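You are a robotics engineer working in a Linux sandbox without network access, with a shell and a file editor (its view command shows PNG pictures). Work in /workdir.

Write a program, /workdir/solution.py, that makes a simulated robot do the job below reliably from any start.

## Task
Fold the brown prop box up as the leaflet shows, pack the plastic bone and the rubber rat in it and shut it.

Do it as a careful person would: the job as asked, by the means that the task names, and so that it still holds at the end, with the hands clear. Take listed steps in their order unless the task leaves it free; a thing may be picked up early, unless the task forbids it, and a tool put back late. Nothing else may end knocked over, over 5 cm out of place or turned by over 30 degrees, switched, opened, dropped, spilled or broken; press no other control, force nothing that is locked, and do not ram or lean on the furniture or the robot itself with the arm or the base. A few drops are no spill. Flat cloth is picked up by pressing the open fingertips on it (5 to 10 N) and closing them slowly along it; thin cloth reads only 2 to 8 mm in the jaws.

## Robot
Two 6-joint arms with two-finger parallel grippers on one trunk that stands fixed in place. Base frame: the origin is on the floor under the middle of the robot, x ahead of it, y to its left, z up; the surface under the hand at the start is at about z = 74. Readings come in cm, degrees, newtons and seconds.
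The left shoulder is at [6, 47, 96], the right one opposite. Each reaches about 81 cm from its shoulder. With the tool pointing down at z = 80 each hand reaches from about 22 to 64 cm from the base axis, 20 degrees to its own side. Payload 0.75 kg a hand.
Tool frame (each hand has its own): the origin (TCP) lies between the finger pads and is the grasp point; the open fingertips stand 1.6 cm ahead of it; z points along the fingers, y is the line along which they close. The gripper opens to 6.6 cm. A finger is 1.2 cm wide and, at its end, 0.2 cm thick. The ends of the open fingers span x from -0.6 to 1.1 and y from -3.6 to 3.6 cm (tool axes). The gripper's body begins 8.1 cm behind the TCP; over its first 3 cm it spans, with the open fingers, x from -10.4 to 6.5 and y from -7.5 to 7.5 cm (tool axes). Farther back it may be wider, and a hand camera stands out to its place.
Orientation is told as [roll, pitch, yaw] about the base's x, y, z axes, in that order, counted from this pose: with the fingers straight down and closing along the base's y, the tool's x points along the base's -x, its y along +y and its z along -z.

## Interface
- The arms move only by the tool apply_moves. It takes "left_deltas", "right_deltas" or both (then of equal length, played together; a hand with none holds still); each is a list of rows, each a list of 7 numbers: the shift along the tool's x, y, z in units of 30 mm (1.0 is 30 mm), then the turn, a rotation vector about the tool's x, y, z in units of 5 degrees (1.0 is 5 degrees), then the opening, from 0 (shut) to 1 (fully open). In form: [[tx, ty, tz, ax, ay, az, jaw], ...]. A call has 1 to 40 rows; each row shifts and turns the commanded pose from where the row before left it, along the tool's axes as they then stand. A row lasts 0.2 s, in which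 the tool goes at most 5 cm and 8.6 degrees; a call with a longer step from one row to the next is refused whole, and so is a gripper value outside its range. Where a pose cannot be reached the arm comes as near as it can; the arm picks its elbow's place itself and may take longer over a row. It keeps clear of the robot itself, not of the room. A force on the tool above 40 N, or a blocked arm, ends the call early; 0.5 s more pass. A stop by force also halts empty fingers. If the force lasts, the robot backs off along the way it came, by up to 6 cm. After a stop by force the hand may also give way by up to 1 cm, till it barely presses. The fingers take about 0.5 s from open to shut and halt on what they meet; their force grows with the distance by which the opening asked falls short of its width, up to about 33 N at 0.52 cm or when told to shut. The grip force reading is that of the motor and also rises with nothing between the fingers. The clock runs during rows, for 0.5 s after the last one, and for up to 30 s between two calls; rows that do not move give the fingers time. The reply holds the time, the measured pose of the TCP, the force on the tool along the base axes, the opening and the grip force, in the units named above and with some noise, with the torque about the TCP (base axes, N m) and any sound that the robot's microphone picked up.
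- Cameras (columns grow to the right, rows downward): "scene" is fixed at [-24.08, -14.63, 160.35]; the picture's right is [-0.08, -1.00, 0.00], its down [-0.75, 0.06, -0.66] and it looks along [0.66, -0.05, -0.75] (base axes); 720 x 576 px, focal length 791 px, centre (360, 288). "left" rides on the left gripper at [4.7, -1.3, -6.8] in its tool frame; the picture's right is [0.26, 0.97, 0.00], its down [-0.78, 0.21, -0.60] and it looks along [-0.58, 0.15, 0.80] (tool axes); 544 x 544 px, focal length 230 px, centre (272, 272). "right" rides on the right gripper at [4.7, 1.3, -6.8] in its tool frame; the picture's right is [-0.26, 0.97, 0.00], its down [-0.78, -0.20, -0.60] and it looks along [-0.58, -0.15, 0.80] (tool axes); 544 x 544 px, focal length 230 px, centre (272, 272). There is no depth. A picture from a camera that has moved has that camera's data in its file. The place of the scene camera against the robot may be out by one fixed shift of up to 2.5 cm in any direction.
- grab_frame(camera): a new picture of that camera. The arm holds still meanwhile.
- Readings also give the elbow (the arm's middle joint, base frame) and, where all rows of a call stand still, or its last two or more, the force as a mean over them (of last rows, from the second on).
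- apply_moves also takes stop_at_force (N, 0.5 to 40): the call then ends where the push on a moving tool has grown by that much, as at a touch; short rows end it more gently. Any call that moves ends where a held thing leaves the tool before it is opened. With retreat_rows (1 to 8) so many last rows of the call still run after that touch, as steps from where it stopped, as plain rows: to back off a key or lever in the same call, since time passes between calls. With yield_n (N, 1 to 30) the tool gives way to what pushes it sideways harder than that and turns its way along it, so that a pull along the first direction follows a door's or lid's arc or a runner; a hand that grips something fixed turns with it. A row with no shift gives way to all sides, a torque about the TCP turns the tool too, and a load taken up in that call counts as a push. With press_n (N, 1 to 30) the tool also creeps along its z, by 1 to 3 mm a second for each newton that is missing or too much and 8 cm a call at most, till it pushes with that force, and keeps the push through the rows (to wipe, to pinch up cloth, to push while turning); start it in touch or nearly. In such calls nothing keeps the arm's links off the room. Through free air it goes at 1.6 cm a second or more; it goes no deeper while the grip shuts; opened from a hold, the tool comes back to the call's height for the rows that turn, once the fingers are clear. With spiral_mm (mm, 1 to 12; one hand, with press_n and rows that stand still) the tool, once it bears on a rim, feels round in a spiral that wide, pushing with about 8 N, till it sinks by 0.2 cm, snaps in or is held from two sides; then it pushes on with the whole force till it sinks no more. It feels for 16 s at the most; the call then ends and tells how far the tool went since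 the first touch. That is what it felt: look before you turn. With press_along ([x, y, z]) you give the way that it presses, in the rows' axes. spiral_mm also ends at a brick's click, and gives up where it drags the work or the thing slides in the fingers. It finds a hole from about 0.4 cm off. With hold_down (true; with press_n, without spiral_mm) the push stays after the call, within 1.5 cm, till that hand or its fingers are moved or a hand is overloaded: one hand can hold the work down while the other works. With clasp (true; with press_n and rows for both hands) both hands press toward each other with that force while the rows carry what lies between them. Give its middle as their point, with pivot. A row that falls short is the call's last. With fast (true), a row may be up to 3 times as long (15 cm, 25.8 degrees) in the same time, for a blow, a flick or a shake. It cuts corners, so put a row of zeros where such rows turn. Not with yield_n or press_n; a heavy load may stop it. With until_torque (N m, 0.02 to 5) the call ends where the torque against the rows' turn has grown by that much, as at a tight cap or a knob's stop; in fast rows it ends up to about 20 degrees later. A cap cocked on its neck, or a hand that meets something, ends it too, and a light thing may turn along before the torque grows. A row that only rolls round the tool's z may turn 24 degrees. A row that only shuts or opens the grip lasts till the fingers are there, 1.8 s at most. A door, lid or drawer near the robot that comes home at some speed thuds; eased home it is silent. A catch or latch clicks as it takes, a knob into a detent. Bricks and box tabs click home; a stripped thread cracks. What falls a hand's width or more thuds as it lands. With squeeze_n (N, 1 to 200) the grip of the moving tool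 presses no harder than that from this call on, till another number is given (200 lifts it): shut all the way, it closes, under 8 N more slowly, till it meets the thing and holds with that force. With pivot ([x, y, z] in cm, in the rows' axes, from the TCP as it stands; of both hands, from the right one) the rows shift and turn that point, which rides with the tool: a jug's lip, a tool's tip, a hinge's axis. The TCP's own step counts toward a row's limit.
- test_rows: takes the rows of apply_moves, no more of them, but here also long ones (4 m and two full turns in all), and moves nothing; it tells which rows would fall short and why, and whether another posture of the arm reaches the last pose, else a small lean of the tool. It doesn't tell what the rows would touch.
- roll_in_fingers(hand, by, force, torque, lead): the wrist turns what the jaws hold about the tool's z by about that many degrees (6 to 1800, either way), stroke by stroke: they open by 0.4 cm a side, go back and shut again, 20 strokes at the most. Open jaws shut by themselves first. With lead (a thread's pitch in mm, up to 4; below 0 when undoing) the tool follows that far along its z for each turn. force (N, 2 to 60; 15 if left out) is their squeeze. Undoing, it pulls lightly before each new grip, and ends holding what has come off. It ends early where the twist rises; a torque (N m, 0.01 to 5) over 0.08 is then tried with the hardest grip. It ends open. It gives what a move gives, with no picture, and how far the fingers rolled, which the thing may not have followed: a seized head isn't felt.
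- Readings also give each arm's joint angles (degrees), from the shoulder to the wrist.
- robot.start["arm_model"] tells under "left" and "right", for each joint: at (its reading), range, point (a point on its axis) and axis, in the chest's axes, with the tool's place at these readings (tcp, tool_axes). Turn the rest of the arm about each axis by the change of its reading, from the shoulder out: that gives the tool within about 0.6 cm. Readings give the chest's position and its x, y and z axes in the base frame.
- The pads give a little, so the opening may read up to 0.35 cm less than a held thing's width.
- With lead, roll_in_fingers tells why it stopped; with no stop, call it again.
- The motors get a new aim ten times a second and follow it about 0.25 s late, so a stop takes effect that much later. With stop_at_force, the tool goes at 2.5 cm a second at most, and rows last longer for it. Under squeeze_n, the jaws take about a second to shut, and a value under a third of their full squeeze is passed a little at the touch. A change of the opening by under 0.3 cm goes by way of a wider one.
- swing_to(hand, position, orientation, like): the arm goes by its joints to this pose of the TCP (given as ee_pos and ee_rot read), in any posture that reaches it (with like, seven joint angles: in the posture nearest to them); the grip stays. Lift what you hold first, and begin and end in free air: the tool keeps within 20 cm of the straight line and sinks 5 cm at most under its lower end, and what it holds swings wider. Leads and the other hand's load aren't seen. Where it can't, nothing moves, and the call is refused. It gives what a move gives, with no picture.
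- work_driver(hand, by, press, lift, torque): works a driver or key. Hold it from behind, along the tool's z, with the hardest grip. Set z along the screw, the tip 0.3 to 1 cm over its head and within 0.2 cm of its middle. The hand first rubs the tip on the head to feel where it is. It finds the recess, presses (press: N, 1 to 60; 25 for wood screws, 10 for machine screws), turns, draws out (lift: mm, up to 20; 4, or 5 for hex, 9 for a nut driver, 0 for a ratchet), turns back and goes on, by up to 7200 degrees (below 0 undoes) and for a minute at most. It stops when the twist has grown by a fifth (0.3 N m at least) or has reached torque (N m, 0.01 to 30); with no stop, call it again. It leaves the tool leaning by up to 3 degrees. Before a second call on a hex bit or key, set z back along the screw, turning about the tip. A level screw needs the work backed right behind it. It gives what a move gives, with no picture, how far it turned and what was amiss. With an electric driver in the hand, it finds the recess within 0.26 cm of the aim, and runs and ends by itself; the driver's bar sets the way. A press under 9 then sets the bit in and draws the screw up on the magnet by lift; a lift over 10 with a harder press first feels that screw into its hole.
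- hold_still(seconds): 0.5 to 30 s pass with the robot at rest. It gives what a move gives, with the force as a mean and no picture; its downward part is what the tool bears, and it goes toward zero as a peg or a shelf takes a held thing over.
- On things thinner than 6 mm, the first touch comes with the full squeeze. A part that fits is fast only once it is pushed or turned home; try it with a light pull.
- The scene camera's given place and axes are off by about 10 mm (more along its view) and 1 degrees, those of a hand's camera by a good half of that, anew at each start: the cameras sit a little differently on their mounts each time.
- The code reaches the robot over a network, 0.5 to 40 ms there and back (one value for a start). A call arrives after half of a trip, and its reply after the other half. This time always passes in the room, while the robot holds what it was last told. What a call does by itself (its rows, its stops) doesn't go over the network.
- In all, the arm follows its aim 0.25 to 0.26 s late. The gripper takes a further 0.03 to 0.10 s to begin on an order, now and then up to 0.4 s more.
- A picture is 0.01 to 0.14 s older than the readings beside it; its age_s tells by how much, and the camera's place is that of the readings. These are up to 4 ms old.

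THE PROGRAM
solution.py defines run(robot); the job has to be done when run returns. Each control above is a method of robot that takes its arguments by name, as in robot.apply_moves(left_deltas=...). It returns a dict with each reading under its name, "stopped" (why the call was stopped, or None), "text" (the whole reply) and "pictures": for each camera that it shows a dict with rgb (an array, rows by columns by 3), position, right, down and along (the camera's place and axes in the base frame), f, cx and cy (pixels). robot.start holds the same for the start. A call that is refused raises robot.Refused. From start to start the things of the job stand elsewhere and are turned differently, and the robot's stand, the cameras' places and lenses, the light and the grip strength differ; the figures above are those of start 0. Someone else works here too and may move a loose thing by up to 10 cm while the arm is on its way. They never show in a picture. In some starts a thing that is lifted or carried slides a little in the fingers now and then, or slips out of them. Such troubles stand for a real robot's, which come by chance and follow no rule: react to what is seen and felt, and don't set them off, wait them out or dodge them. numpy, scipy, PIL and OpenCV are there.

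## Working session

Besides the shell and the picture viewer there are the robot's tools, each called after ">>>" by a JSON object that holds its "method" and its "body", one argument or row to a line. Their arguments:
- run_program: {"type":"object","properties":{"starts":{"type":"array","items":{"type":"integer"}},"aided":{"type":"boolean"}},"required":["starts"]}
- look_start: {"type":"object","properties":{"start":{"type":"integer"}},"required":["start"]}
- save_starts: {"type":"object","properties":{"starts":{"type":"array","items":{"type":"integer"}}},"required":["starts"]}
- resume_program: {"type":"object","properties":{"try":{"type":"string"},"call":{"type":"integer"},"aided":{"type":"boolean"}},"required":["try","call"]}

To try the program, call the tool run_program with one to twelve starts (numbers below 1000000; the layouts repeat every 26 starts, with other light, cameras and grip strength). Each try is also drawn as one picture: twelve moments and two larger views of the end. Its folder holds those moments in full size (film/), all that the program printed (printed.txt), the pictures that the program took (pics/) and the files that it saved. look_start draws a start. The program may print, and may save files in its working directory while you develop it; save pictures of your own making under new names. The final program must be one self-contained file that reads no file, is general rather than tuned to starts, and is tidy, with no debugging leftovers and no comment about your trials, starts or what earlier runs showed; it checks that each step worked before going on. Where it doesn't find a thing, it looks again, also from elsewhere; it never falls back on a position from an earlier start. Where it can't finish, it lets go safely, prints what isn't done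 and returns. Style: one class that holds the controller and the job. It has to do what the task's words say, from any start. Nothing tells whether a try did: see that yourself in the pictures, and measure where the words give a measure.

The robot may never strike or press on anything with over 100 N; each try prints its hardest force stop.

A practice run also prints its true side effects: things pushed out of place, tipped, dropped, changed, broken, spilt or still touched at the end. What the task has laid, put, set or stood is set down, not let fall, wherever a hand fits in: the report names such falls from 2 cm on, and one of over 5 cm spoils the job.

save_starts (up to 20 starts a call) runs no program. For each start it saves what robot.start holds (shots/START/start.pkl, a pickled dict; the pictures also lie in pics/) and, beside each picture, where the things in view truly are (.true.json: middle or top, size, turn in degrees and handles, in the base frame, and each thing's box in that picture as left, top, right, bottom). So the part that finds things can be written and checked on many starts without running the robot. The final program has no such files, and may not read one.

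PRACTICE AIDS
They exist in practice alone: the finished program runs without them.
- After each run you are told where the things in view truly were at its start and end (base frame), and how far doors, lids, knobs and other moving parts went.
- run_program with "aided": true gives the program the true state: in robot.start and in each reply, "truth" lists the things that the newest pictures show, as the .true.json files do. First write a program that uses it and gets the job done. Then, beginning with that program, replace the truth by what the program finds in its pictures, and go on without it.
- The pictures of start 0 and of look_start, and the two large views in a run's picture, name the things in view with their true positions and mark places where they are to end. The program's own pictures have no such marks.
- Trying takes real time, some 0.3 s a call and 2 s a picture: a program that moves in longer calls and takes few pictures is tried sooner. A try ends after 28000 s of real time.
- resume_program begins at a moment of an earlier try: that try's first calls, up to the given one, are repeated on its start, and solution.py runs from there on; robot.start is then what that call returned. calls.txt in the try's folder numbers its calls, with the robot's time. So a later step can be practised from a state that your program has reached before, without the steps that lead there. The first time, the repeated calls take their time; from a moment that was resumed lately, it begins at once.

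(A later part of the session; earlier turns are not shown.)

```bash
cd /workdir; cat dev/lib1.py dev/model.py
```

```text
import numpy as np, pickle, time, cv2, os
from scipy.spatial.transform import Rotation as Rot
np.set_printoptions(precision=2,suppress=True,linewidth=170)
R0=np.diag([-1.,1,-1]); CT=np.array([[0,0,1],[0,1,0],[-1,0,0.]])
def rot(rpy): return Rot.from_euler('xyz',rpy,degrees=True).as_matrix()@R0
def rpy(R): return Rot.from_matrix(R@R0).as_euler('xyz',degrees=True)
def RV(v): return cv2.Rodrigues(np.radians(np.array(v,float)))[0]
def VR(R): return np.degrees(Rot.from_matrix(R).as_rotvec())
def A(*a): return np.array(a,float)
def unit(v): v=np.array(v,float); return v/np.linalg.norm(v)
def RX(a): return RV([a,0,0])
def RY(a): return RV([0,a,0])
def RZ(a): return RV([0,0,a])
SG={'left':-1,'right':1}; L1,L2,L3,EL=30.59,30.0,19.97,78.69
LIM=np.array([[-175,175],[-104,70],[2,178],[-175,175],[-105,126],[-175,175.]])
def shoulder(h): return A(6,-47*SG[h],96.01)
def fk(h,q):
    Ra=RZ(q[0]); e=shoulder(h)+L1*(Ra@RY(q[1]-EL))[:,0]; Rf=Ra@RY(q[1]+q[2]-90); w=e+L2*Rf[:,0]
    R4=Rf@RX(q[3]); R5=R4@RY(q[4]); R=R5@RX(q[5])@CT
    return w+L3*R[:,2],R,np.array([[0,0,1],Ra[:,1],Ra[:,1],Rf[:,0],R4[:,1],R5[:,0]]),np.array([shoulder(h),shoulder(h),e,w,w,w])
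def ik(h,p,R,near=None):
    d=p-L3*R[:,2]-shoulder(h); r=np.linalg.norm(d)
    if r>L1+L2-.02: return None
    el=np.degrees(np.arcsin(d[2]/r)+np.arccos((L1**2+r*r-L2**2)/(2*L1*r))); bend=np.degrees(np.arccos((r*r-L1**2-L2**2)/(2*L1*L2)))
    q=A(np.degrees(np.arctan2(d[1],d[0])),EL-el,bend+90-EL,0,0,0)
    M=(RZ(q[0])@RY(q[1]+q[2]-90)).T@R@CT.T
    q[3:]=np.degrees([np.arctan2(M[1,0],-M[2,0]),np.arccos(np.clip(M[0,0],-1,1)),np.arctan2(M[0,1],M[0,2])])
    if near is not None:
        alt=q*[1,1,1,1,-1,1]+[0,0,0,180,0,180]
        c=[near+(x-near+180)%360-180 for x in (q,alt)]
        q=min(c,key=lambda x:abs(x-near).sum())
    return q
def margin(q): return -99 if q is None else min((q-LIM[:,0]).min(),(LIM[:,1]-q).min())
def readq(h,r):
    s=SG[h]; q=np.array(r[h+'_joint angles'])[[0,1,3,4,5,6]]*[s,1,1,s,1,s]
    k=ik(h,np.array(r[h+'_ee_pos']),rot(r[h+'_ee_rot']),q)
    return q if k is None or abs(k-q).max()>3 else k
STD=('clock','ee_pos','ee_rot','force','torque','grip_width','grip_force','joint angles','elbow','chest position','chest axes','mean force')
class Bot:
    def __init__(s,robot):
        s.r=robot; s.last=robot.start; s.log=[]; s.T={}; s.out=open('log.txt','w'); s.calls=0
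        s.q={h:readq(h,s.last) for h in SG}
        s.cmd={h:s.meas(h) for h in SG}
        s.jaw={h:min(1,s.last[h+'_grip_width']/6.59) for h in SG}
        s.note(robot.start)
    def say(s,*a): print(*a,file=s.out,flush=True)
    def note(s,r):
        for t in r.get('truth',[]): s.T[t['name'].replace('brown prop box ','')]=t
    def meas(s,h): return np.array(s.last[h+'_ee_pos']),rot(s.last[h+'_ee_rot'])
    def rows(s,h,wps,jaw,step,rstep):
        p0,Ra=s.cmd[h]; rows=[]
        for p,R in wps:
            p=np.array(p,float); rv=VR(Ra.T@R)
            n=int(max(1,np.ceil(np.linalg.norm(p-p0)/step-1e-6),np.ceil(np.linalg.norm(rv)/rstep-1e-6)))
            for i in range(n):
                rows.append([float(x) for x in list(Ra.T@(p-p0)/n/3)+list(rv/n/5)+[jaw]])
                Ra=Ra@RV(rv/n)
                q=ik(h,p0+(p-p0)*(i+1)/n,Ra,s.q[h])
                if margin(q)<1: s.say('UNREACHABLE',h,p,q)
                else: s.q[h]=q
            p0=p;Ra=R
        s.cmd[h]=(p0,Ra)
        return rows
    def path(s,h,wps,jaw=None,step=3,rstep=8,quiet=False,**kw):
        if jaw is not None: s.jaw[h]=jaw
        rows=s.rows(h,wps,s.jaw[h],step,rstep)
        for i in range(0,len(rows),40):
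            r=s.r.apply_moves(**{h+'_deltas':rows[i:i+40]},**kw); s.last=r; s.note(r); s.calls+=1
            if r['stopped']: break
        p,R=s.meas(h)
        extra=[l for l in r['text'].split('\n') if l.split(':')[0].replace('left_','').replace('right_','') not in STD and 'allow a turn' not in l]
        if not quiet or extra: s.say(f"#{s.calls} {r['clock']:.1f}",h[0],'cmd',s.cmd[h][0],'err',p-s.cmd[h][0],VR(R@s.cmd[h][1].T).round(1),'F',r[h+'_force'],extra or '')
        if r['stopped'] or 'out of reach' in r['text']: s.cmd[h]=(p,R); s.q[h]=readq(h,r)
        return r
    def go(s,h,p,R=None,**kw): return s.path(h,[(p,s.cmd[h][1] if R is None else R)],**kw)
    def travel(s,h,p,R,zmin=None,**kw):
        q0=s.q[h]; q1=ik(h,p,R); n=int(abs(q1-q0).max()/5)+1
        wps=[fk(h,q0+(q1-q0)*(i+1)/n)[:2] for i in range(n)]
        return s.path(h,wps,**kw)
    def pic(s,cam,tag=''):
        r=s.r.grab_frame(camera=cam); s.note(r); s.calls+=1
        s.log.append(dict(tag=tag,cam=cam,pic=r['pictures'][cam],read={k:v for k,v in s.last.items() if k not in('pictures','text','truth')},truth=dict(s.T),cmd=dict(s.cmd)))
        return r['pictures'][cam]
    def save(s): pickle.dump(s.log,open('log.pkl','wb'))
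    def frame(s):
        b=s.T['brown prop box']; return A(*b['centre'][:2],74),RZ(b['yaw']+180)
import numpy as np, cv2
from scipy.spatial.transform import Rotation as Rot
def RV(v): return Rot.from_rotvec(np.radians(v)).as_matrix()
def VR(R): return np.degrees(Rot.from_matrix(R).as_rotvec())
def A(*a): return np.array(a,float)
def mirror(p): return [(-x,y) for x,y in p][::-1]
SIDE=[(8.15,-8.32),(13.05,-8.32),(13.05,8.33),(8.15,8.33)]
FEAR=[(8.42,8.33),(12.92,8.33),(12.92,11.9),(11.9,14.28),(8.42,14.28)]
BEAR=[(8.42,-8.32),(8.42,-14.0),(11.9,-14.0),(12.92,-12.0),(12.92,-8.32)]
WING=[(7.7,-14.3),(7.7,-29.3),(11.68,-27.75),(11.68,-18.85),(10.25,-16.5),(8.75,-14.9)]
PANELS={
 'base':(None,None,None,[(-8.15,-8.65),(8.15,-8.65),(8.15,8.67),(-8.15,8.67)]),
 'left side':('base',(8.15,0),(0,-1),SIDE),
 'right side':('base',(-8.15,0),(0,1),mirror(SIDE)),
 'left front ear':('left side',(0,8.33),(1,0),FEAR),
 'right front ear':('right side',(0,8.33),(1,0),mirror(FEAR)),
 'left back ear':('left side',(0,-8.32),(-1,0),BEAR),
 'right back ear':('right side',(0,-8.32),(-1,0),mirror(BEAR)),
 'front wall':('base',(0,8.67),(1,0),[(-8.15,8.67),(8.15,8.67),(8.15,13.56),(-8.15,13.56)]),
 'wall top':('front wall',(0,13.56),(1,0),[(-7.85,13.56),(7.85,13.56),(7.85,14.24),(-7.85,14.24)]),
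 'inner wall':('wall top',(0,14.24),(1,0),[(-7.85,14.24),(7.85,14.24),(7.66,18.82),(6.1,18.82),(6.1,19.1),(2.85,19.1),(2.85,18.82),(-2.85,18.82),(-2.85,19.1),(-6.1,19.1),(-6.1,18.82),(-7.66,18.82)]),
 'back wall':('base',(0,-8.65),(-1,0),[(-8.15,-13.55),(8.15,-13.55),(8.15,-8.65),(-8.15,-8.65)]),
 'lid':('back wall',(0,-13.55),(-1,0),[(-7.7,-29.84),(7.7,-29.84),(7.7,-13.55),(-7.7,-13.55)]),
 'left lid wing':('lid',(7.7,0),(0,-1),WING),
 'right lid wing':('lid',(-7.7,0),(0,1),mirror(WING)),
 'lid flap':('lid',(0,-29.84),(-1,0),[(-5.95,-33.95),(5.95,-33.95),(6.96,-29.84),(-6.96,-29.84)]),
}
def panel_frames(ang):
    T={'base':(np.eye(3),A(0,0,0.15))}
    for n,(par,piv,ax,_) in PANELS.items():
        if par:
            R,t=T[par]; Q=RV(A(*ax,0)*ang.get(n,0)); p=A(*piv,0)
            T[n]=(R@Q,t+R@(p-Q@p))
    return T
def draw(rgb,Rc,c,o,F,ang,f=230.1,cx=272,cy=272,col=(0,255,0),s=1):
    T=panel_frames(ang)
    for n,(par,piv,ax,poly) in PANELS.items():
        R,t=T[n]; P=np.array([(x,y,.15) for x,y in poly]); P=np.concatenate([np.linspace(P[i],P[(i+1)%len(P)],12) for i in range(len(P))])
        Q=((P@R.T+t)@F.T+o-c)@Rc.T
        ok=Q[:,2]>1; uv=((Q[:,:2]/np.maximum(Q[:,2:],1)*f+[cx,cy])*s-.5)
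        for i in range(len(P)-1):
            if ok[i] and ok[i+1]: cv2.line(rgb,tuple((uv[i]*16).astype(int).tolist()),tuple((uv[i+1]*16).astype(int).tolist()),col,1,cv2.LINE_AA,4)
    return rgb
```

```bash
cd /workdir; cat dev/lib2.py dev/ops.py
```

```text
def V(v,d=1): return '('+','.join(f'{x+0:.{d}f}' for x in np.round(v,d)+0.)+')'
KJ=A(1.4,4.2,5,.8,1.2,.17); FR=A(.15,1.14,.4,.15,.28,.17)
def grav(h,q):
    p,R,ax,pt=fk(h,q); up=unit(pt[2]-pt[1]); n=np.cross
    return sum(m*.0981*ax[1]@n(c-pt[1],[0,0,-1]) for m,c in [(0.8,pt[1]+up*21),(0.32,(pt[2]+pt[3])/2),(0.41,pt[3]-ax[3]*4),(0.72,p-R[:,2]*11.5)])
class Way:
    def __init__(s,p,R=None,F=(0,0,0),jaw=None,pt=None,n=None): s.p,s.R,s.F,s.jaw,s.pt,s.n=A(*p),R,A(*F),jaw,pt,n
class Ctl(Cal):
    def __init__(s,robot):
        super().__init__(robot)
        s.sg={h:np.zeros(6) for h in SG}; s.F={h:np.zeros(3) for h in SG}; s.pt={h:TIP for h in SG}; s.rec=[]; s.cap=39; s.low=1
    def aimed(s,h,q,sg,F):
        p,R,ax,pt=fk(h,q); g=grav(h,q)-6.5
        fr=FR+[0,.1*g,0,0,0,0]
        if F.any():
            F0=np.linalg.solve(np.hstack([np.cross(ax,(p-pt)/100),ax]),sg*fr*KJ)[:3]
            ks=np.arange(1,.6,-.04); nn=np.linalg.norm(F0+ks[:,None]*F,axis=1); k=ks[np.argmax(nn<max(s.cap,nn.min()+1.5))]; F=F*k; s.low=min(s.low,k)
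        return q+sg*fr-[0,.39+.22*g,.05,0,0,0]+np.cross(ax,(p+R@s.pt[h]-pt)/100)@F/KJ
    def row(s,h,q,sg,F,jaw):
        p,R=fk(h,s.aimed(h,q,sg,F))[:2]; p0,Ra=s.cmd[h]; d=Ra.T@(p-p0); w=VR(Ra.T@R)
        k=min(1,4.8/max(np.linalg.norm(d),1e-9),8.4/max(np.linalg.norm(w),1e-9)); d,w=d*k,w*k
        s.cmd[h]=(p0+Ra@d,Ra@RV(w))
        return [float(x) for x in (*d/3,*w/5,jaw)]
    def play(s,seq,learn=.5,tag='',pre=True,**kw):
        """seq: hand -> list of (q,F,jaw), equal lengths"""
        rows={h:[] for h in seq}
        for i in range(len(next(iter(seq.values())))):
            new={h:np.clip(s.sg[h]+(seq[h][i][0]-s.q[h])/.03,-1,1) for h in seq}
            if pre and any((abs(new[h]-s.sg[h])*FR).max()>.6 for h in seq):
                for h in seq: rows[h].append(s.row(h,s.q[h],new[h],s.F[h],s.jaw[h]))
            for h in seq:
                s.q[h],s.F[h],s.jaw[h]=seq[h][i]; s.sg[h]=new[h]
                rows[h].append(s.row(h,s.q[h],s.sg[h],s.F[h],s.jaw[h]))
        for h in seq: rows[h].append(s.row(h,s.q[h],s.sg[h],s.F[h],s.jaw[h]))
        for i in range(0,len(rows[h]),40):
            r=s.r.apply_moves(**{h+'_deltas':rows[h][i:i+40] for h in seq},**kw); s.last=r; s.note(r); s.calls+=1
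            if r['stopped']: break
        extra=[l for l in r['text'].split('\n') if l.split(':')[0].replace('left_','').replace('right_','') not in STD and 'allow a turn' not in l and 'stops so far' not in l]
        out=''
        for h in seq:
            p,R=s.meas(h); pd,Rd=fk(h,s.q[h])[:2]; o,F=s.E.box()
            e=p+R@s.pt[h]-pd-Rd@s.pt[h]
            out+=f" {h[0]} {V(s.where(h,s.pt[h]))} e{V(F.T@e)} F{V(F.T@r[h+'_force'],0)} w{r[h+'_grip_width']:.1f}"
            s.rec.append(dict(h=h,qc=ik(h,*s.cmd[h],s.q[h]),qm=readq(h,r),qd=s.q[h],sg=s.sg[h],F=r[h+'_force'],T=r[h+'_torque'],Fd=s.F[h],stop=r['stopped'],n=s.calls))
            if r['stopped'] or 'out of reach' in r['text']:
                s.cmd[h]=(p,R); s.q[h]=readq(h,r); s.F[h]=np.zeros(3); s.sg[h]=np.zeros(6)
            elif learn and (learn>.6 or not s.F[h].any()):
                s.cmd[h]=(s.cmd[h][0]+learn*(p-pd),RV(learn*VR(R@Rd.T))@s.cmd[h][1])
        extra=' '.join(extra).replace('stopped: ','').replace('the force on the tool passed its limit','F').replace(' hand','').replace('out of reach, approached as far as the arm can','OUT').split('(the readings')[0].split('; the commanded')[0]
        if tag!='-': s.say(f"#{s.calls} {tag}{out} |",s.angles(),extra[:90])
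        elif extra: s.say(f"  !{s.calls}{out}",extra[:90])
        return r
    def solve(s,h,pb,Rb,pt,near):
        o,F=s.E.box(); R=F@Rb; p=o+F@A(*pb)-R@pt; x=s.E.x[s.E.sl(h)]; pm,Rm=p,R; q=near
        for i in range(3):
            q=ik(h,pm,Rm,near)
            if margin(q)<2: s.save(); raise RuntimeError(f'no reach {h} {pb} {q}')
            if i==2: return q
            pt_,Rt=arm_true(h,q,x); pm=pm+p-pt_; Rm=R@Rt.T@Rm
    def planned(s,h):
        o,F=s.E.box(); p,R=arm_true(h,s.q[h],s.E.x[s.E.sl(h)]); return F.T@(p+R@s.pt[h]-o),F.T@R
    def mv(s,step=2,turn=5,**kw):
        plans={h:kw.pop(h) for h in SG if h in kw}; plans={h:(v if isinstance(v,list) else [v]) for h,v in plans.items()}
        seq={h:[] for h in plans}; Fb=s.E.box()[1]; cur={}
        for h in plans:
            if plans[h][0].pt is not None: s.pt[h]=plans[h][0].pt
            cur[h]=(*s.planned(h),s.F[h],s.jaw[h],s.q[h])
        for ws in zip(*plans.values()):
            n=1
            for h,w in zip(plans,ws):
                if w.R is None: w.R=cur[h][1]
                if w.jaw is None: w.jaw=cur[h][3]
                n=max(n,w.n or 1,np.linalg.norm(w.p-cur[h][0])/step,np.linalg.norm(VR(w.R@cur[h][1].T))/turn,np.linalg.norm(Fb@w.F-cur[h][2])/4)
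            n=int(np.ceil(n-1e-3))
            for h,w in zip(plans,ws):
                p,R,F,j,q=cur[h]; rv=VR(w.R@R.T)
                for t in np.arange(1,n+1)/n:
                    q=s.solve(h,p+(w.p-p)*t,RV(rv*t)@R,s.pt[h],q); seq[h].append((q,F+(Fb@w.F-F)*t,j+(w.jaw-j)*t))
                cur[h]=(w.p,w.R,Fb@w.F,w.jaw,q)
        return s.play(seq,**kw)
    def swing(s,jaw=None,**kw):
        qs={h:kw.pop(h) for h in SG if h in kw}
        for h,w in qs.items():
            if isinstance(w,Way):
                if w.pt is not None: s.pt[h]=w.pt
                if w.jaw is not None: s.jaw[h]=w.jaw
                qs[h]=s.solve(h,w.p,w.R,s.pt[h],None)
        n=int(max(max(abs(q-s.q[h]).max()/6,np.linalg.norm(fk(h,q)[0]-fk(h,s.q[h])[0])/3.5,np.linalg.norm(VR(fk(h,q)[1].T@fk(h,s.q[h])[1]))/6.5) for h,q in qs.items()))+1
        return s.play({h:[(s.q[h]+(q-s.q[h])*t,np.zeros(3),s.jaw[h] if jaw is None else jaw) for t in np.arange(1,n+1)/n] for h,q in qs.items()},pre=False,**kw)
    def travel(s,h,p,R,jaw=None): return s.swing(jaw=jaw,**{h:ik(h,p,R)})
    def ang(s,n): return s.T.get(n,{'now':0})['now']
    def wd(s,h): return s.last[h+'_grip_width']
    def shift(s):
        o,F=s.E.box(); return F.T@(A(*s.T['brown prop box']['centre'])-o)
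    def angles(s,all=False):
        b=s.T['brown prop box']; o,F=s.E.box(); old=s.__dict__.setdefault('shown',{}); ch={n:t['now'] for n,t in s.T.items() if 'now' in t and abs(t['now']-(0 if all else old.get(n,0)))>2.5}; old.update(ch)
        return ' '.join(f"{''.join(w[0] for w in n.split())}={a:.0f}" for n,a in ch.items())+f" B{V((F.T@(A(*b['centre'])-o))[:2])}{(b['yaw']-s.E.x[-1])%360-180:.0f}"+(f" t{b['tilt']}" if b['tilt'] else '')
    def save(s): pickle.dump(s.log,open('log.pkl','wb')); pickle.dump(s.rec,open('rec.pkl','wb'))
    def wait(s,t): s.last=s.r.hold_still(seconds=t); s.calls+=1; s.note(s.last); s.say(f'#{s.calls} wait',t,s.angles())
    def sync(s):
        t=s.T['brown prop box']; s.E.x[-3:-1]=t['centre'][:2]; d=(t['yaw']-s.E.x[-1])%360-180; s.E.x[-1]+=d if abs(d)>.9 else 0
    def store(s): pickle.dump({k:getattr(s,k) for k in 'E cmd q jaw T calls sg F pt'.split()}|dict(E=(s.E.x,s.E.P)),open(f'state{s.calls}.pkl','wb'))
    def load(s,f):
        d=pickle.load(open(f,'rb')); T={**d['T'],**s.T}; E=Est([0,0],0); E.x,E.P=d['E']; s.__dict__.update(d); s.E=E; s.T=T
PARK={'left':A(27,24,101),'right':A(28,-42,102)}
def begin(robot,n=5):
    b=Ctl(robot); b.start_est()
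    for h,oth in (('left','right'),('right','left')):
        b.travel(oth,PARK[oth],rot([0,0,0])); b.calibrate(h,n)
    b.travel('right',PARK['right'],rot([0,0,0])); b.pic('scene'); b.store(); b.say('BEGIN')
    return b
BODY=np.array([(-10.4,2.5,-10.2),(-10.4,-2.5,-10.2),(6.5,2,-7),(6.5,-2,-7),(2,7.5,-8.1),(-2,7.5,-8.1),(2,-7.5,-8.1),(-2,-7.5,-8.1)])
UP=A(0,0,1); CORNER=A(1.1,0,1.7)
class Flap:
    def __init__(s,b,h,hinge,u,t,L,lam=22,cs=1):
        s.b,s.h,s.h0,s.u,s.t,s.L,s.lam,s.cs=b,h,A(*hinge,0),A(*u,0),A(*t,0),L,lam,cs
    def R(s,phi):
        f=np.radians(phi); c=s.u*np.cos(f)+UP*np.sin(f); l=np.radians(s.lam)
        z=(s.u*np.sin(f)-UP*np.cos(f))*np.cos(l)+s.t*np.sin(l); R=aim(z,c)
        return (R if s.cs*R[:,0]@s.t<0 else aim(z,-c)),c
    def way(s,ui,z,phi,w,cmd=None,F=0,n=None):
        R,c=s.R(phi)
        return Way(s.h0+s.u*ui+UP*z+c*w/2,R,F=(0,0,-F),jaw=np.clip((w if cmd is None else cmd)/6.59,0,1),pt=CORNER if s.cs>0 else A(-.6,0,1.7),n=n)
    def width(s,ui,phi,al):
        a,f=np.radians([al,phi]); return (s.L*np.cos(a)-ui)*np.cos(f)+(s.L*np.sin(a)-.15)*np.sin(f)
    def stroke(s,ui,al0,phi0,phi1,F,bite):
        a=np.radians(al0); r0=A(s.L*np.cos(a)-ui,s.L*np.sin(a)-.15); f=np.radians(phi0); hgt=r0@[-np.sin(f),np.cos(f)]
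        out=[]
        for phi in np.r_[phi0+3,np.linspace(phi0+7,phi1,int((phi1-phi0-7)/5)+2)]:
            al=np.arange(0,120,.5); f=np.radians(phi); hh=-(s.L*np.cos(np.radians(al))-ui)*np.sin(f)+(s.L*np.sin(np.radians(al))-.15)*np.cos(f)
            al=al[np.argmin(abs(hh-hgt)+(al>phi+80))]; w=s.width(ui,phi,al); out.append(s.way(ui,.3,phi,w,w-bite,F))
        return out,al,w
    def fold(s,sq=6,F=9,top=40,ui=-.55):
        b,h=s.b,s.h; mv=lambda w,**k:b.mv(**{h:w},**k); w0=s.L-ui; W=min(6.55,w0+1.3)
        b.swing(**{h:s.way(ui-.25,7,-4.5,W)}); mv(s.way(ui-.25,1.5,-4.5,W))
        mv([s.way(ui-.25,.4,-4.5,W,F=3,n=3),s.way(ui-.25,.4,-4.5,w0,F=3,n=3)],tag='touch')
        ui2=ui-.25
        mv([s.way(ui2,.3,-2.7,w0,F=F,n=2),s.way(ui2,.3,-2.7,w0,w0-.6,F,n=1),s.way(ui2,.3,-2.7,w0,w0-.6,F,n=3)],squeeze_n=sq,tag='bite')
        s.h0=s.h0+s.u*(ui2-ui)
        al=0; phi0=-2.7
        for k in range(2):
            ws,al,w=s.stroke(ui,al,phi0,top,F,.6); mv(ws,tag=f'stroke{k} a{al:.0f} w{w:.1f}')
            al-=21; w=s.width(ui,0,al); phi0=0
            mv([s.way(ui,.3,top,W,F=F,n=3),s.way(ui,.3,0,W,F=F)],tag='back')
            if k==0: mv([s.way(ui,.3,0,w,w-.6,F,n=4),s.way(ui,.3,0,w,w-.6,F,n=3)],tag=f'rebite w{w:.1f}')
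        mv([s.way(ui,.3,0,w,F=F,n=4),s.way(ui,.3,8,w/2,F=F/2,n=4),s.way(-.15,.5,0,.3,0,n=4),s.way(-.15,.5,0,.3,0,n=3)],squeeze_n=12,tag='pinch')
    def bend(s,phi,hold=0):
        b,h=s.b,s.h; mv=lambda w,**k:b.mv(**{h:w},**k)
        P=lambda f,w=.3,c=0,n=None:s.way(-.35*np.sin(np.radians(f))-w/2*np.cos(np.radians(f)),.15+.35*np.cos(np.radians(f))-w/2*np.sin(np.radians(f)),f,w,c,n=n)
        mv([P(0,n=5),P(0,n=2),P(phi/2),P(phi),P(phi,n=2)],learn=0,tag=f'bend{phi}')
        if hold: b.wait(hold)
        f=max(0,phi-20); mv([P(f),s.way(-2,1.5,0,4,n=5),s.way(-2,1.5,0,4,n=2)],learn=0,tag='let go')
    def leave(s): s.b.mv(**{s.h:s.way(-2,8,0,4)})
def begin_right(robot,n=6):
    b=Ctl(robot); b.start_est()
    b.travel('left',PARK['left'],rot([0,0,0])); b.calibrate('right',n)
    b.travel('right',PARK['right'],rot([0,0,0])); b.pic('scene'); b.store(); b.say('BEGIN')
    return b
def score(b,h,ways):
    o,F=b.E.box(); m=99; near=None
    for w in ways:
        R=F@w.R; q=ik(h,o+F@w.p-R@(TIP if w.pt is None else w.pt),R,near)
        if q is None: return -99
        near=q; m=min(m,margin(q),q[4]-15,(q[2]-52)*.7); B=o+F@w.p+(BODY-(TIP if w.pt is None else w.pt))@R.T
        m=min(m,6*np.maximum(B[:,0]-19,B[:,2]-86).min(),6*(B[:,2]-75).min())
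    return m
def best_flap(b,h,hg,u,t,L,ss,lams):
    c=[Flap(b,h,A(*hg)+A(*t)*s,u,A(*t)*sg,L,lam,cs) for s in ss for sg in (1,-1) for lam in lams for cs in (1,-1)]
    sc=[score(b,h,[f.way(-.6,.3,p,6.5) for p in range(-5,41,9)]+[f.way(-2,8,0,4)]) for f in c]; f=c[int(np.argmax(sc))]
    b.say('FLAP',hg,f.h0,f.t,f.lam,f.cs,round(max(sc))); return f
```

```bash
cd /workdir; for f in ops3 ops4 ops5 ops6 ops7; do echo "#### $f"; cat dev/$f.py; done
```

```text
#### ops3
def cs_(a): a=np.radians(a); return A(np.cos(a),np.sin(a))
def M(b,h,w,**k): return b.mv(**{h:w},**{'tag':'-',**k})
def st(b,h): k,b.low=b.low,1; return f"F{V(b.E.box()[1].T@b.last[h+'_force'],0)}g{b.last[h+'_grip_force']:.0f}"+(f'k{k:.1f}' if k<1 else '')
def rest(b,t): b.last=b.r.hold_still(seconds=t); b.note(b.last); b.calls+=1
def gap(f,ui,phi,al,L=None):
    """opening at which the outer finger touches the panel"""
    c=cs_(phi); up=cs_(phi+90); P=np.linspace(0,L or f.L,50)[:,None]*cs_(al)+.15*cs_(al-90)-[ui,.1]
    ok=P@up>min(0,(P@up).max()-.01); return (P[ok]@(c-.06*up)).max()
def over(f,ui,z=9,W=6.59):
    f.b.sync(); f.b.swing(**{f.h:f.way(ui,z,0,W)},tag='-'); f.b.pic(f.h); f.b.sync()
def seat(f,ui,al,W,F):
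    M(f.b,f.h,[f.way(ui,f.L*cs_(al)[1]+1.5,1,W),f.way(ui,1.2,1,W)]); M(f.b,f.h,[f.way(ui,.2,1,W,F=3,n=3),f.way(ui,.2,0 if al>12 else -2.3,W,F=F,n=4)])
def lift(f,name,ui=-.8,sq=10,F=20,top=42,turn=3.5,goal=27,to=130,hold=0,tries=5):
    """friction strokes, then the jaws close on the panel"""
    b,h=f.b,f.h; out=f'lift {name}'
    for k in range(tries):
        b.sync(); al=b.ang(name); p0=0 if al>12 else -2.3; w0=f.width(ui,p0,al); W=min(6.59,w0+.9); c=w0-1.6
        seat(f,ui,al,W,F)
        M(b,h,[f.way(ui,.2,p0,w0,w0,F,n=3),f.way(ui,.2,p0,w0,c,F,n=1),f.way(ui,.2,p0,w0,c,F,n=5)],squeeze_n=sq,step=9); w1=b.wd(h)
        M(b,h,[f.way(ui,.2,p0+3,w0,c,F,n=3),f.way(ui,.2,top,w0-.3,c,F*.8)],turn=turn); a=b.ang(name); w=b.wd(h)
        out+=f' [{al:.0f} w{w1-w0:.1f},{w-w0:.1f} {a:.0f} d{b.shift()@f.u:.1f}{st(b,h)}]'
        if al>goal and a>top+22: break
        M(b,h,[f.way(ui,.2,top,w,F=F*.8,n=1),f.way(ui,.2,top,W,F=F*.8,n=4),f.way(ui,.2,top/2,W,F=F/2),f.way(ui,1.2,top/2,W,n=3),f.way(ui,4,0,W)],learn=0)
    else: b.say(out); return False
    As=np.linspace(a,to,10); P=lambda a,phi=top,k=1,F=F*.8:f.way(ui,.2,phi,max(.3,gap(f,ui,phi,a)),max(0,gap(f,ui,phi,a)-.3*k),F)
    M(b,h,[P(x) for x in As],squeeze_n=30,learn=0); out+=f' shut {b.ang(name):.0f} d{b.shift()@f.u:.1f}{st(b,h)}'
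    if hold: rest(b,hold)
    r=.6*(b.ang(name)-14); W=gap(f,ui,0,r)+1.2
    M(b,h,[P(x,np.interp(x,[r,95,to],[0,5,top]),0) for x in np.linspace(to,r,12)]+[f.way(ui,.2,0,W,F=F/2,n=3)],learn=0); M(b,h,[f.way(ui,1,0,W,n=3),f.way(ui,7,0,W)])
    b.say(f'#{b.calls}',out,'->',b.angles()); return True
def fold(f,name,ui,table,F=18,sq=30,hold=0,marks=2):
    """table: (panel angle, roll, force)"""
    b,h=f.b,f.h; b.sync(); a0=b.ang(name); W=min(6.59,gap(f,ui,0,a0)+1)
    seat(f,ui,a0,W,F)
    T=np.array([(a0,0,F)]+[t for t in table if t[0]>a0+4]); out=f'fold {name} {ui:.1f} {a0}:'
    def P(a,k=1):
        phi=np.interp(a,T[:,0],T[:,1]); w=min(6.59,gap(f,ui,phi,a)); return f.way(ui,.2,phi,w,max(0,w-.2*k),np.interp(a,T[:,0],T[:,2])*(1 if k else .8))
    As=np.linspace(a0,T[-1,0],int((T[-1,0]-a0)/5)+2)
    for part in np.array_split(As,marks):
        r=M(b,h,[P(a) for a in part],squeeze_n=sq,learn=0); out+=f" {part[-1]:.0f}:{b.ang(name):.0f}{st(b,h)}d{b.shift()@f.u:.1f}z{b.where(h,f.way(0,0,0,0).pt)[2]-P(part[-1]).p[2]:.1f}"
        if r['stopped']: break
    if hold: rest(b,hold)
    M(b,h,[P(a,0) for a in As[::-2] if .6*(b.ang(name)-14)-3<a<=part[-1]]+[f.way(ui,.2,0,W,F=F/2,n=3)],learn=0); M(b,h,[f.way(ui,1,0,W,n=3),f.way(ui,7,0,W)])
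    b.say(f'#{b.calls}',out,'->',b.angles())
SWEEP=np.array([(-50,34,10,0,6.55),(-15,45,9.5,-1.5,6.5),(15,53,8,-4,6.5),(45,67,7,-8,6.45),(75,85,8,-15,5.5),(105,104,9,-25,4.2),(125,112,10,-27,3),(140,123,12,-27,2.05),(150,128,13,-27,1.5)])
def ear_ways(sx,sy,flip):
    S=A(sx,sy,1); p=S*[8.15-2.2,8.33-4.33,0]
    def way(a,z=.2,F=0,n=None):
        az,roll,ln,w=[np.interp(a,SWEEP[:,0],SWEEP[:,i]) for i in range(1,5)]
        c,l,up=(RZ(az)@RY(-roll)@RX(ln)).T*S
        return Way(p+UP*(z+.6*abs(l[2]))+c*w/2,aim(-up,c*flip),F=(0,0,-F),jaw=w/6.59,pt=A(.25,0,1.65),n=n)
    return way
def sweep(b,h,sx,sy,name,F=14,end=140,hold=0):
    b.sync(); As=np.r_[-50,np.arange(-15,end,7.5),end]
    sc,w=max([(score(b,h,[w(-50,8)]+[w(a) for a in As[::3]]),w) for fl in(1,-1) for w in [ear_ways(sx,sy,fl)]],key=lambda x:x[0])
    b.swing(**{h:w(-50,9)},tag='-'); b.pic(h); b.sync(); out=f'sweep {name} {sc:.0f}'
    M(b,h,[w(-50,6),w(-50,1.2)]); M(b,h,[w(-50,F=3,n=3),w(-50,F=F,n=3)])
    for part in np.array_split(As,3):
        M(b,h,[w(a,F=F) for a in part],squeeze_n=25,learn=0); out+=f" {part[-1]:.0f}:{b.ang(name):.0f}{st(b,h)}{b.angles().split(' B')[1]}"
    if hold: rest(b,hold)
    M(b,h,[w(a,F=F*.7) for a in As[::-2] if a>60],learn=0); M(b,h,[w(60,1,n=4),w(60,8)])
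    b.say(f'#{b.calls}',out,'->',b.ang(name),b.angles())
def shove(b,h,p,d,F=7):
    """drag the blank by a fingertip at p (box frame) by d (base frame)"""
    b.sync(); o,Fb=b.E.box(); p=A(*p,0); d=Fb.T@A(*d,0); c=[]
    for az in range(0,360,30):
        for tilt in(8,20,32):
            v=Fb.T@unit([*(o+Fb@p-shoulder(h))[:2],0]); R=aim(v*np.sin(np.radians(tilt))-UP*np.cos(np.radians(tilt)),A(*cs_(az),0))
            W=lambda q,z,F=0,n=None,R=R:Way(q+UP*z,R,F=(0,0,-F),jaw=0,pt=A(.25+.8*np.sign(R[2,0]*-1)*(abs(R[2,0])>.05),0,1.68),n=n)
            c.append((min(15,score(b,h,[W(p,8),W(p,0),W(p+d,0),W(p+d,8)]))-tilt*.1-abs(R[2,0])*5,W))
    sc,W=max(c,key=lambda x:x[0]); b.swing(**{h:W(p,8)},tag='-'); M(b,h,W(p,1.2)); M(b,h,[W(p,.2,3,3),W(p,.2,F,2),W(p+d,.2,F)],step=1.2); M(b,h,[W(p+d,1,n=3),W(p+d,8)])
    b.say(f'#{b.calls} shove {V(p)} {V(d)} {sc:.0f}',b.angles()); b.sync()
def place(b,x,y,p=(0,0)): shove(b,'right',p,A(x,y)-b.T['brown prop box']['centre'][:2])
#### ops4
def grid(n):
    P=np.array(PANELS[n][3]); G=np.mgrid[P[:,0].min():P[:,0].max():.15,P[:,1].min():P[:,1].max():.15].reshape(2,-1).T
    G=G[[cv2.pointPolygonTest(P.astype(np.float32),tuple(map(float,g)),False)>=0 for g in G]]
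    G=np.vstack([G]+[np.linspace(P[i-1],P[i],60) for i in range(len(P))]); return np.vstack([np.c_[G,0*G[:,0]+z] for z in(-.15,.15)])
GRID={n:grid(n) for n in PANELS}
def cloud(names,ang):
    T=panel_frames(ang); return np.vstack([GRID[n]@T[n][0].T+T[n][1] for n in names])
def touch(P,c,up,pts):
    Q=(pts-P)@np.array([np.cross(up,c),c,up]).T; out=np.maximum(-Q[:,2],abs(Q[:,0])-.6-.39*Q[:,2]).clip(0,None)
    return (Q[:,1]-.07*Q[:,2]-4*out).max()
def ear_way(sx,sy,nm,rho,th,flip,lam,D,roll=4.5):
    S=A(sx,sy,1); P=A(8.15,8.33,0)+rho*A(*cs_(90+th),0); D=np.array(D)
    def way(e,z=.2,F=0,n=None,extra=0):
        az=e+np.interp(e,D[:,0],D[:,1]); w=5
        for i in range(2):
            c,lf,up=(RZ(az)@RY(-max(roll,np.degrees(.25/max(w,2))))@RX(-lam)).T*S
            w=touch(S*P+UP*(.3+.6*abs(lf[2])),c,up,cloud([nm],{nm:e,nm.split()[0]+' side':88}))
        w=np.clip(w+extra,0,6.59)
        return Way(S*P+UP*(z+.6*abs(lf[2]))+c*w/2,aim(-up,c*flip),F=(0,0,-F),jaw=w/6.59,pt=A(.25,0,1.65),n=n)
    return way
STG=[dict(rho=4.8,th=80,D=[(0,25),(70,8)],lam=(0,10,-10,20)),dict(rho=4.6,th=152,D=[(33,22),(60,32),(100,25),(145,5)],lam=(20,10,27))]
def ear(b,h,sx,sy,F=9,hold=5,stg=STG,ends=(74,148),marks=3):
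    b.sync(); nm='left' if sx>0 else 'right'; name=f"{nm} {'front' if sy>0 else 'back'} ear"; e0=b.ang(name); X=3
    plans=[]
    for fl in(1,-1):
        p=[]
        for g,(a,c) in zip(stg,((0,ends[0]),(33,ends[1]))):
            p.append(max([(min(10,score(b,h,[w(a,6,extra=X)]+[w(x) for x in np.linspace(a,c,5)]))-i*.5,w) for i,lam in enumerate(g['lam']) for w in [ear_way(sx,sy,name,g['rho'],g['th'],fl,lam,g['D'])]],key=lambda x:x[0]))
        plans.append((min(x[0] for x in p),[x[1] for x in p]))
    sc,ws=max(plans,key=lambda x:x[0]); w=ws[0]
    b.swing(**{h:w(e0,9,extra=X)},tag='-'); b.pic(h); b.sync(); out=f'ear {name} {sc:.0f}'
    M(b,h,[w(e0,6,extra=X),w(e0,1.2,extra=X)])
    for w,e1 in zip(ws,ends):
        e0=b.ang(name); out+=f' | {e0:.0f}'
        M(b,h,[w(e0,1.2,extra=X),w(e0,F=3,n=3,extra=X),w(e0,F=F,n=3,extra=X)])
        for part in np.array_split(np.linspace(e0,e1,int((e1-e0)/6)),marks):
            M(b,h,[w(a,F=F) for a in part],squeeze_n=15,learn=0); out+=f" {part[-1]:.0f}:{b.ang(name):.0f}/{b.ang(nm+' side'):.0f}{st(b,h)[-7:].split(')')[-1]}{b.angles().split(' B')[1]}"
        if hold and e1>100: rest(b,hold)
        r=.6*(e1-14)-4
        M(b,h,[w(a,F=F*.7) for a in np.linspace(e1,r,5)]+[w(r,F=F/2,extra=1,n=2),w(r,1.2,n=3,extra=1)],learn=0); b.sync()
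    M(b,h,w(r,8,extra=1))
    b.say(f'#{b.calls}',out,'->',b.ang(name),b.angles())
#### ops5
_ang=Ctl.ang
Ctl.ang=lambda s,n:_ang(s,'wall top')+_ang(s,'inner wall') if n=='roll' else _ang(s,n)
def curl(b,fold2=True):
    f=best_flap(b,'right',(0,13.9),(0,1),(1,0),4.92,(0,),(0,6)); over(f,-1)
    if not lift(f,'roll',ui=-1.1,sq=9,F=18,hold=5,goal=17): return False
    if fold2: fold(f,'roll',max(-4.3,4.9*cs_(b.ang('roll'))[0]-5.9),[(85,5,12),(100,25,12),(120,36,14),(140,36,14),(153,32,14)],F=12,hold=5,marks=3)
SPH=np.array([(0,y,-9.8,2.2) for y in(-5.8,-3,0,3,5.8)]+[(-9,0,-13,3.3),(-4.5,0,-13,2.5),(4.9,0,-8.4,2.1),(0,0,-14,3.8),(0,0,-20,4.5),(0,0,-5,2.6)])
def sph(w): return w.p+(SPH[:,:3]-(TIP if w.pt is None else w.pt))@w.R.T
def apart(w,ws): return min((np.linalg.norm(sph(w)[:,None]-sph(x),axis=2)-SPH[:,3]-SPH[:,3:]).min() for x in ws)
def stretch(b,h,ws):
    o,F=b.E.box(); return max(np.linalg.norm(o+F@sph(w)[9]-shoulder(h)) for w in ws)
def holder(b,h,p,others,tilts=(8,15,22),zc=6):
    p=A(*p); c=[]
    for tilt in tilts:
      for az in range(0,360,30):
        v=A(*cs_(az),0)
        for yaw in range(0,360,30):
            R=aim(v*np.sin(np.radians(tilt))-UP*np.cos(np.radians(tilt)),A(*cs_(yaw),0))
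            W=lambda z,F=(0,0,0),n=None,d=(0,0,0),R=R:Way(p+UP*z+d,R,F=F,jaw=0,pt=A(.25-.6*np.clip(R[2,0]*8,-1,1),0,1.68),n=n)
            m=min(3,apart(W(0),others),(sph(W(0))[:-1,2]-SPH[:-1,3]).min()-zc+1,(53-stretch(b,h,[W(0)]))/2)
            c.append((m-tilt*.01,W))
    c=sorted(c,key=lambda x:-x[0])[:60]; m,W=max([(min(m,score(b,h,[W(9),W(0)])/4),W) for m,W in c],key=lambda x:x[0]); b.say('holder',round(m,1)); return W
def hold(b,h,W,F):
    b.swing(**{h:W(11)},tag='-'); M(b,h,W(1.2)); M(b,h,[W(.2,(0,0,-3),3),W(.2,(0,0,-F),4)],tag='hold')
def unhold(b,h,W): M(b,h,[W(.2,n=4),W(1.5,n=3),W(11)])
def roll(b,k=.9,FH=22,ph=50,X0=0):
    b.sync(); h='left'; t0=b.ang('roll')
    def mk(fl,lam):
        def way(y,z,phi,w=6.59,cmd=None,F=(0,0),n=None):
            c=A(0,-cs_(phi)[0],cs_(phi)[1]); up=A(0,cs_(phi)[1],cs_(phi)[0]); l=lam*np.interp(phi,[15,ph],[1,.2]); up=up*cs_(l)[0]-A(cs_(l)[1],0,0)
            return Way(A(X0,y,z)+c*w/2,aim(-up,c*fl),F=(0,*F),jaw=np.clip((w if cmd is None else cmd)/6.59,0,1),pt=A(.25,0,1.65),n=n)
        return way
    KEY=lambda w:[w(21,5,ph),w(15,.3,ph),w(8.8,3,ph),w(8.8,2,0,1),w(8.8,9,0,3)]
    sc,w=max([(min(8,score(b,h,KEY(w)),2*(55-stretch(b,h,KEY(w))))-lam*.1-3*(w(9,2,0).R[0,0]<0),w) for fl in(1,-1) for lam in(0,8,16,24) for w in[mk(fl,lam)]],key=lambda x:x[0])
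    W=holder(b,'right',(0,-3,0),KEY(w)); hold(b,'right',W,FH); b.sync()
    def on(f,a,**kw):
        p=A(8.67,.15)+a*cs_(f)+.15*cs_(f-90); Mo=k*min(f,14+.4*(f-14)); return w(p[0],max(p[1],.25),ph,F=Mo/a*cs_(f+90)+[-2*(f<30),0],**kw)
    b.swing(left=w(21,9,ph),tag=f'roll {sc:.0f}'); b.pic(h); b.sync()
    M(b,h,[w(21,5,ph),w(16.5,1,ph)]); M(b,h,[w(15.5,.2,ph,F=(0,-3),n=3),w(14,.2,ph,F=(-1,-3),n=3),w(13.4,.25,ph,F=(-3,0),n=3)],tag='plough')
    for fs in((10,20,30),(45,60),(75,85,92)): M(b,h,[on(f,np.interp(f,[0,30,90],[4.6,4,3.6]),n=2) for f in fs],tag=f'f{fs[-1]}')
    d=b.shift(); out=[]
    def vee(t,z,l,sq=0):
        T=panel_frames({'front wall':90,'wall top':t/2,'inner wall':t/2})['inner wall']; q=(T[0]@[0,14.24+l,-.15]+T[1])[1:]-[8.82,z]
        phi=max(0,np.degrees(np.arctan2(q[1],-q[0]))); ww=min(6.59,np.hypot(*q) if phi>0 else -q[0])
        return w(8.82+d[1],z,phi,ww,ww-sq,F=(-k*np.interp(t,[100,150],[11,4]),-np.interp(t,[100,150],[0,4])),n=2)
    M(b,h,[vee(t,3.4,3.2) for t in(t0-5,t0+10,100,110)],squeeze_n=33,tag='vee110')
    M(b,h,[vee(t,np.interp(t,[110,150],[3.4,2.2]),3.2) for t in(120,130,140,150)],tag='vee150')
    M(b,h,[vee(t,2.2,3.2,s) for t,s in((160,.1),(170,.2),(180,.5),(180,1),(180,1))],tag='vee180')
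    rest(b,3)
    M(b,h,[w(8.82+d[1],2.2,0,1,0,n=3),w(9.6+d[1],2.2,0,3,n=4),w(9.6+d[1],9,0,3)],tag='open'); b.swing(left=w(14,14,20,3),tag='-'); unhold(b,'right',W); b.say(b.angles(True))

def wing(b,name,hg,u,L,top=172,hold=6):
    f=best_flap(b,'right',hg,u,(u[1],u[0]),L,(0,),(0,8,16)); over(f,-1)
    if not lift(f,name,ui=-.8,sq=8,F=16,hold=0,goal=22): return False
    fold(f,name,max(-4.3,L*cs_(b.ang(name))[0]-5.9),[(85,8,12),(100,26,12),(125,36,12),(150,35,12),(top,24,12)],F=12,hold=hold,marks=2)
def wings(b):
    wing(b,'left lid wing',(7.7,-23.3),(1,0),3.98,166); wing(b,'lid flap',(0,-29.7),(0,-1),3.95,174,10); wing(b,'right lid wing',(-7.7,-23.3),(-1,0),3.98,166)
#### ops6
def inward(b,h,p):
    o,F=b.E.box(); return -F.T@unit([*(o+F@p-shoulder(h))[:2],0])
def seat(f,ui,al,W,F,p0=None):
    p0=-np.degrees(.22/max(3,f.width(ui,0,al)))*(al<12) if p0 is None else p0
    w=lambda z,k=0,**kw:(lambda y:(setattr(y,'p',y.p-k*inward(f.b,f.h,y.p)),y)[1])(f.way(ui,z,p0,W,**kw))
    M(f.b,f.h,[w(f.L*cs_(al)[1]+1.5,.3),w(1.2,.3),w(.2,F=3,n=3),w(.2,F=F,n=4)])
def stroke(f,name,sq=10,F=18,top=42,to=None,hold=4,clear=.65,deep=-2.4):
    b,h=f.b,f.h; b.sync(); al=b.ang(name); ui=max(deep,f.L*cs_(al)[0]+clear+.2*(al<8)-6.59)
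    w0=f.width(ui,0,al); p0=-np.degrees(.22/w0)*(al<12); w0=f.width(ui,p0,al); W=min(6.59,w0+1)
    seat(f,ui,al,W,F,p0)
    M(b,h,[f.way(ui,.2,p0,w0,w0,F,n=3),f.way(ui,.2,p0,w0,w0-1.2,F,n=1),f.way(ui,.2,p0,w0,w0-1.2,F,n=5)],squeeze_n=sq,step=9); w1=b.wd(h)
    h0=f.L*cs_(al)[1]; ws=[]
    for phi in np.r_[p0+2,p0+4,np.linspace(p0+7,top,11)]:
        a=phi+np.degrees(np.arcsin(min(.95,(h0-ui*cs_(phi)[1])/f.L))); w=f.width(ui,phi,a); ws.append(f.way(ui,.2,phi,w,max(0,w-1.2),F*np.interp(phi,[10,top],[1,.8]),n=1))
    M(b,h,ws); a1=b.ang(name); out=f'[{al:.0f} ui{ui:.1f} w{w1-w0:.1f},{b.wd(h)-w:.1f} {a1:.0f}/{a:.0f} d{b.shift()@f.u:.1f}{st(b,h)}'
    P=lambda a,phi=top,k=1,F=F*.8:f.way(ui,.2,phi,np.clip(gap(f,ui,phi,a),.3,6.59),max(0,gap(f,ui,phi,a)-.3*k),F)
    if to and a>top+42:
        M(b,h,[P(x) for x in np.linspace(a,to,8)],squeeze_n=22,learn=0); out+=f' shut {b.ang(name):.0f} d{b.shift()@f.u:.1f}{st(b,h)}'; a=to
    if hold: rest(b,hold)
    r=.55*(a-25); W=min(6.59,gap(f,ui,0,r)+1.2)
    if a>90: ws=[P(x,np.interp(x,[r,90,a],[0,5,top]),-1) for x in np.linspace(a,r,12)]
    else: ws=[f.way(ui,.2,top,w,F=F*.8,n=1),f.way(ui,.2,top,W,F=F*.8,n=4),f.way(ui,.2,top/2,W,F=F/2)]
    M(b,h,ws+[f.way(ui,.2,top/2*(a<=90),W,F=F/2,n=2),f.way(ui,1.2,top/2*(a<=90),W,n=3),f.way(ui,6,0,W)],learn=0)
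    b.say(f'#{b.calls}',name,out,'] ->',b.angles())
TAB=[(85,5,12),(100,25,12),(120,36,14),(140,36,14),(153,32,14)]
def crease(f,name,goal,T=TAB,n=8,**kw):
    b=f.b; over(f,-1)
    for k in range(n):
        a=b.ang(name)
        if a>=goal: return True
        if a<55: stroke(f,name,to=min(125,goal*1.67+14),**kw)
        else: fold(f,name,max(-4.3,f.L*cs_(a)[0]-5.8),T,F=12,hold=6,marks=2)
def curl(b): crease(best_flap(b,'right',(0,13.9),(0,1),(1,0),4.92,(0,),(12,17)),'roll',72,sq=11,F=20)
def wing(b,name,hg,u,L,top,goal): crease(best_flap(b,'right',hg,u,(u[1],u[0]),L,(0,),(12,18)),name,goal,[(85,8,12),(100,26,12),(125,36,12),(150,35,12),(top,24,12)],sq=11,F=20,n=6)
def wings(b):
    wing(b,'left lid wing',(7.7,-23.3),(1,0),3.98,160,80); wing(b,'lid flap',(0,-29.7),(0,-1),3.95,174,95); wing(b,'right lid wing',(-7.7,-23.3),(-1,0),3.98,160,80)
#### ops7
def BW(b,p,R,**k):
    o,F=b.E.box(); return Way(F.T@(A(*p)-o),F.T@R,**k)
def carry(b,h,name,to,yaw_to):
    t=b.T[name]; c=A(*t['centre'][:2],74); c2=A(*to,74); cand=[]; dy=(yaw_to-t['yaw']+90)%180-90
    for fl in(0,180):
        for lam in(-30,-15,0,15,30):
            for phi in(-24,-12,0,12,24):
                R=RZ(t['yaw']+fl)@RX(phi)@RY(lam)@R0; z=.55+abs(cs_(phi)[1])*1.6+.6*abs(cs_(lam)[1])
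                W=lambda p,dz,R,j,z=z:BW(b,p+UP*(z+dz),R,jaw=j,pt=A(.25,0,1.65)); R2=RZ(dy)@R
                ws=[W(c,9,R,.55),W(c,0,R,.55),W(c,0,R,0),W(c,8,R,0),W(c2,8,R2,0),W(c2,0,R2,0),W(c2,0,R2,.55),W(c2,9,R2,.55)]
                cand.append((min(5,score(b,h,ws))-.04*abs(phi)-.02*abs(lam),ws))
    sc,ws=max(cand,key=lambda x:x[0]); b.swing(**{h:ws[0]},tag=f'carry {sc:.0f}'); M(b,h,ws[1]); ws[2].n=6; M(b,h,ws[2],squeeze_n=15,tag='grip'); M(b,h,ws[3:6],step=3); ws[6].n=4; M(b,h,ws[6:],tag='put')
def roll(b,k=.9,FH=25,ph=40,X0=0):
    b.sync(); h='left'; t0=b.ang('roll')
    def mk(fl,lam):
        def way(y,z,phi,w=6.59,cmd=None,F=(0,0),n=None):
            c=A(0,-cs_(phi)[0],cs_(phi)[1]); up=A(0,cs_(phi)[1],cs_(phi)[0]); l=lam; up=up*cs_(l)[0]-A(cs_(l)[1],0,0)
            return Way(A(X0,y,z+.6*cs_(l)[1]*cs_(phi)[0])+c*w/2,aim(-up,c*fl),F=(0,*F),jaw=np.clip((w if cmd is None else cmd)/6.59,0,1),pt=A(.25,0,1.65),n=n)
        return way
    KEY=lambda w:[w(18,6,ph),w(15,.3,ph),w(8.8,3.5,ph),w(8.8,3.6,34,6),w(8.8,3.6,15,4),w(8.8,2,0,1),w(8.8,9,0,3)]
    sc,w=max([(min(8,score(b,h,KEY(w)))-lam*.1,w) for fl in(-1,) for lam in(0,6,12) for w in[mk(fl,lam)]],key=lambda x:x[0])
    W=holder(b,'right',(0,-4,0),KEY(w),tilts=(15,22,28)); hold(b,'right',W,FH); b.sync()
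    def on(f,**kw):
        H=A(8.67,.15)+.15*cs_(f-90); p=H+5.6*cs_(f)-np.interp(f,[8,30,90-ph],[.8,.9,1.3])*cs_(90-ph) if f<90-ph else H+np.interp(f,[50,90],[4.3,4])*cs_(f)
        return w(p[0]+b.shift()[1],max(p[1],.2),ph,F=k*min(f,18)/4.5*cs_(f+90)+[-2*(f<45),0],**kw)
    b.swing(left=w(18,9,ph),tag=f'roll {sc:.0f}'); b.pic(h); b.sync()
    M(b,h,[w(17.5,5,ph),w(16,1,ph)]); M(b,h,[w(15.3,.2,ph,F=(0,-1.5),n=3),w(14.3,.2,ph,F=(-1,-1.5),n=3),w(13.6,.2,ph,F=(-3,0),n=3)],tag='plough',learn=0)
    for f in(14,22,32,44,58,72,82,88): M(b,h,on(f,n=3),tag=f'f{f}',learn=.7)
    rest(b,5); b.pic('scene'); b.store(); d=b.shift()
    def vee(t,phi,l=3.4,sq=0,dy=0,F=3,n=2):
        wt=np.interp(t,[90,155,180],[8,15,65]); T=panel_frames({'front wall':90,'wall top':wt,'inner wall':t-wt})['inner wall']; q=(T[0]@[0,14.24+l,-.15]+T[1])[1:]
        ww=min(6.59,(8.82-q[0])/cs_(phi)[0]); z=min(4.2,q[1]-ww*cs_(phi)[1])
        return w(8.95+d[1]+dy,z,phi,ww,ww-sq,F=(-F,0),n=n)
    for t,p in((t0-15,ph),(t0,30),(105,20),(120,18),(135,18),(150,18),(160,18)): M(b,h,vee(t,p),squeeze_n=33,tag=f'vee{t:.0f}',learn=.7)
    b.store(); unhold(b,'right',W); b.swing(right=ik('right',PARK['right'],rot([0,0,0])),tag='free')
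    M(b,h,[vee(t,p,sq=s,dy=dy,F=0) for t,p,s,dy in((160,12,0,2),(162,6,.1,4),(164,0,.1,6))],tag='vee164',learn=.7)
    for t,s in((170,.2),(175,.4),(180,.6),(180,1)): M(b,h,vee(t,0,sq=s,dy=6,F=0,n=3),tag=f'vee{t}',learn=0); b.say(st(b,h),b.ang('wall top'),b.ang('inner wall'),b.ang('front wall'))
    rest(b,6); b.store()
    y=14.82+d[1]; M(b,h,[w(y,2.2,0,1,0,n=3),w(y+1.5,2.2,0,4,n=4),w(y+1.5,9,0,4)],tag='open'); b.pic('left'); b.say(b.angles(True))
def turn_to(b,x,y,yaw):
    """drag by the lid end, then by the base"""
    for k in range(2):
        b.sync(); o,F=b.E.box(); tgt=lambda p:(A(x,y,74)+RZ(yaw)@A(*p,0)-o-F@A(*p,0))[:2]
        if abs((b.E.x[-1]-yaw+180)%360-180)>6:
            p=(0,-27); d=(RZ((yaw-b.E.x[-1]+180)%360-180)@F@A(0,-27-2,0)-F@A(0,-27-2,0))[:2]; shove(b,'right',p,d); o,F=b.E.box()
        if np.linalg.norm(o[:2]-[x,y])>1.2: shove(b,'right',(0,-5),A(x,y)-o[:2])
```

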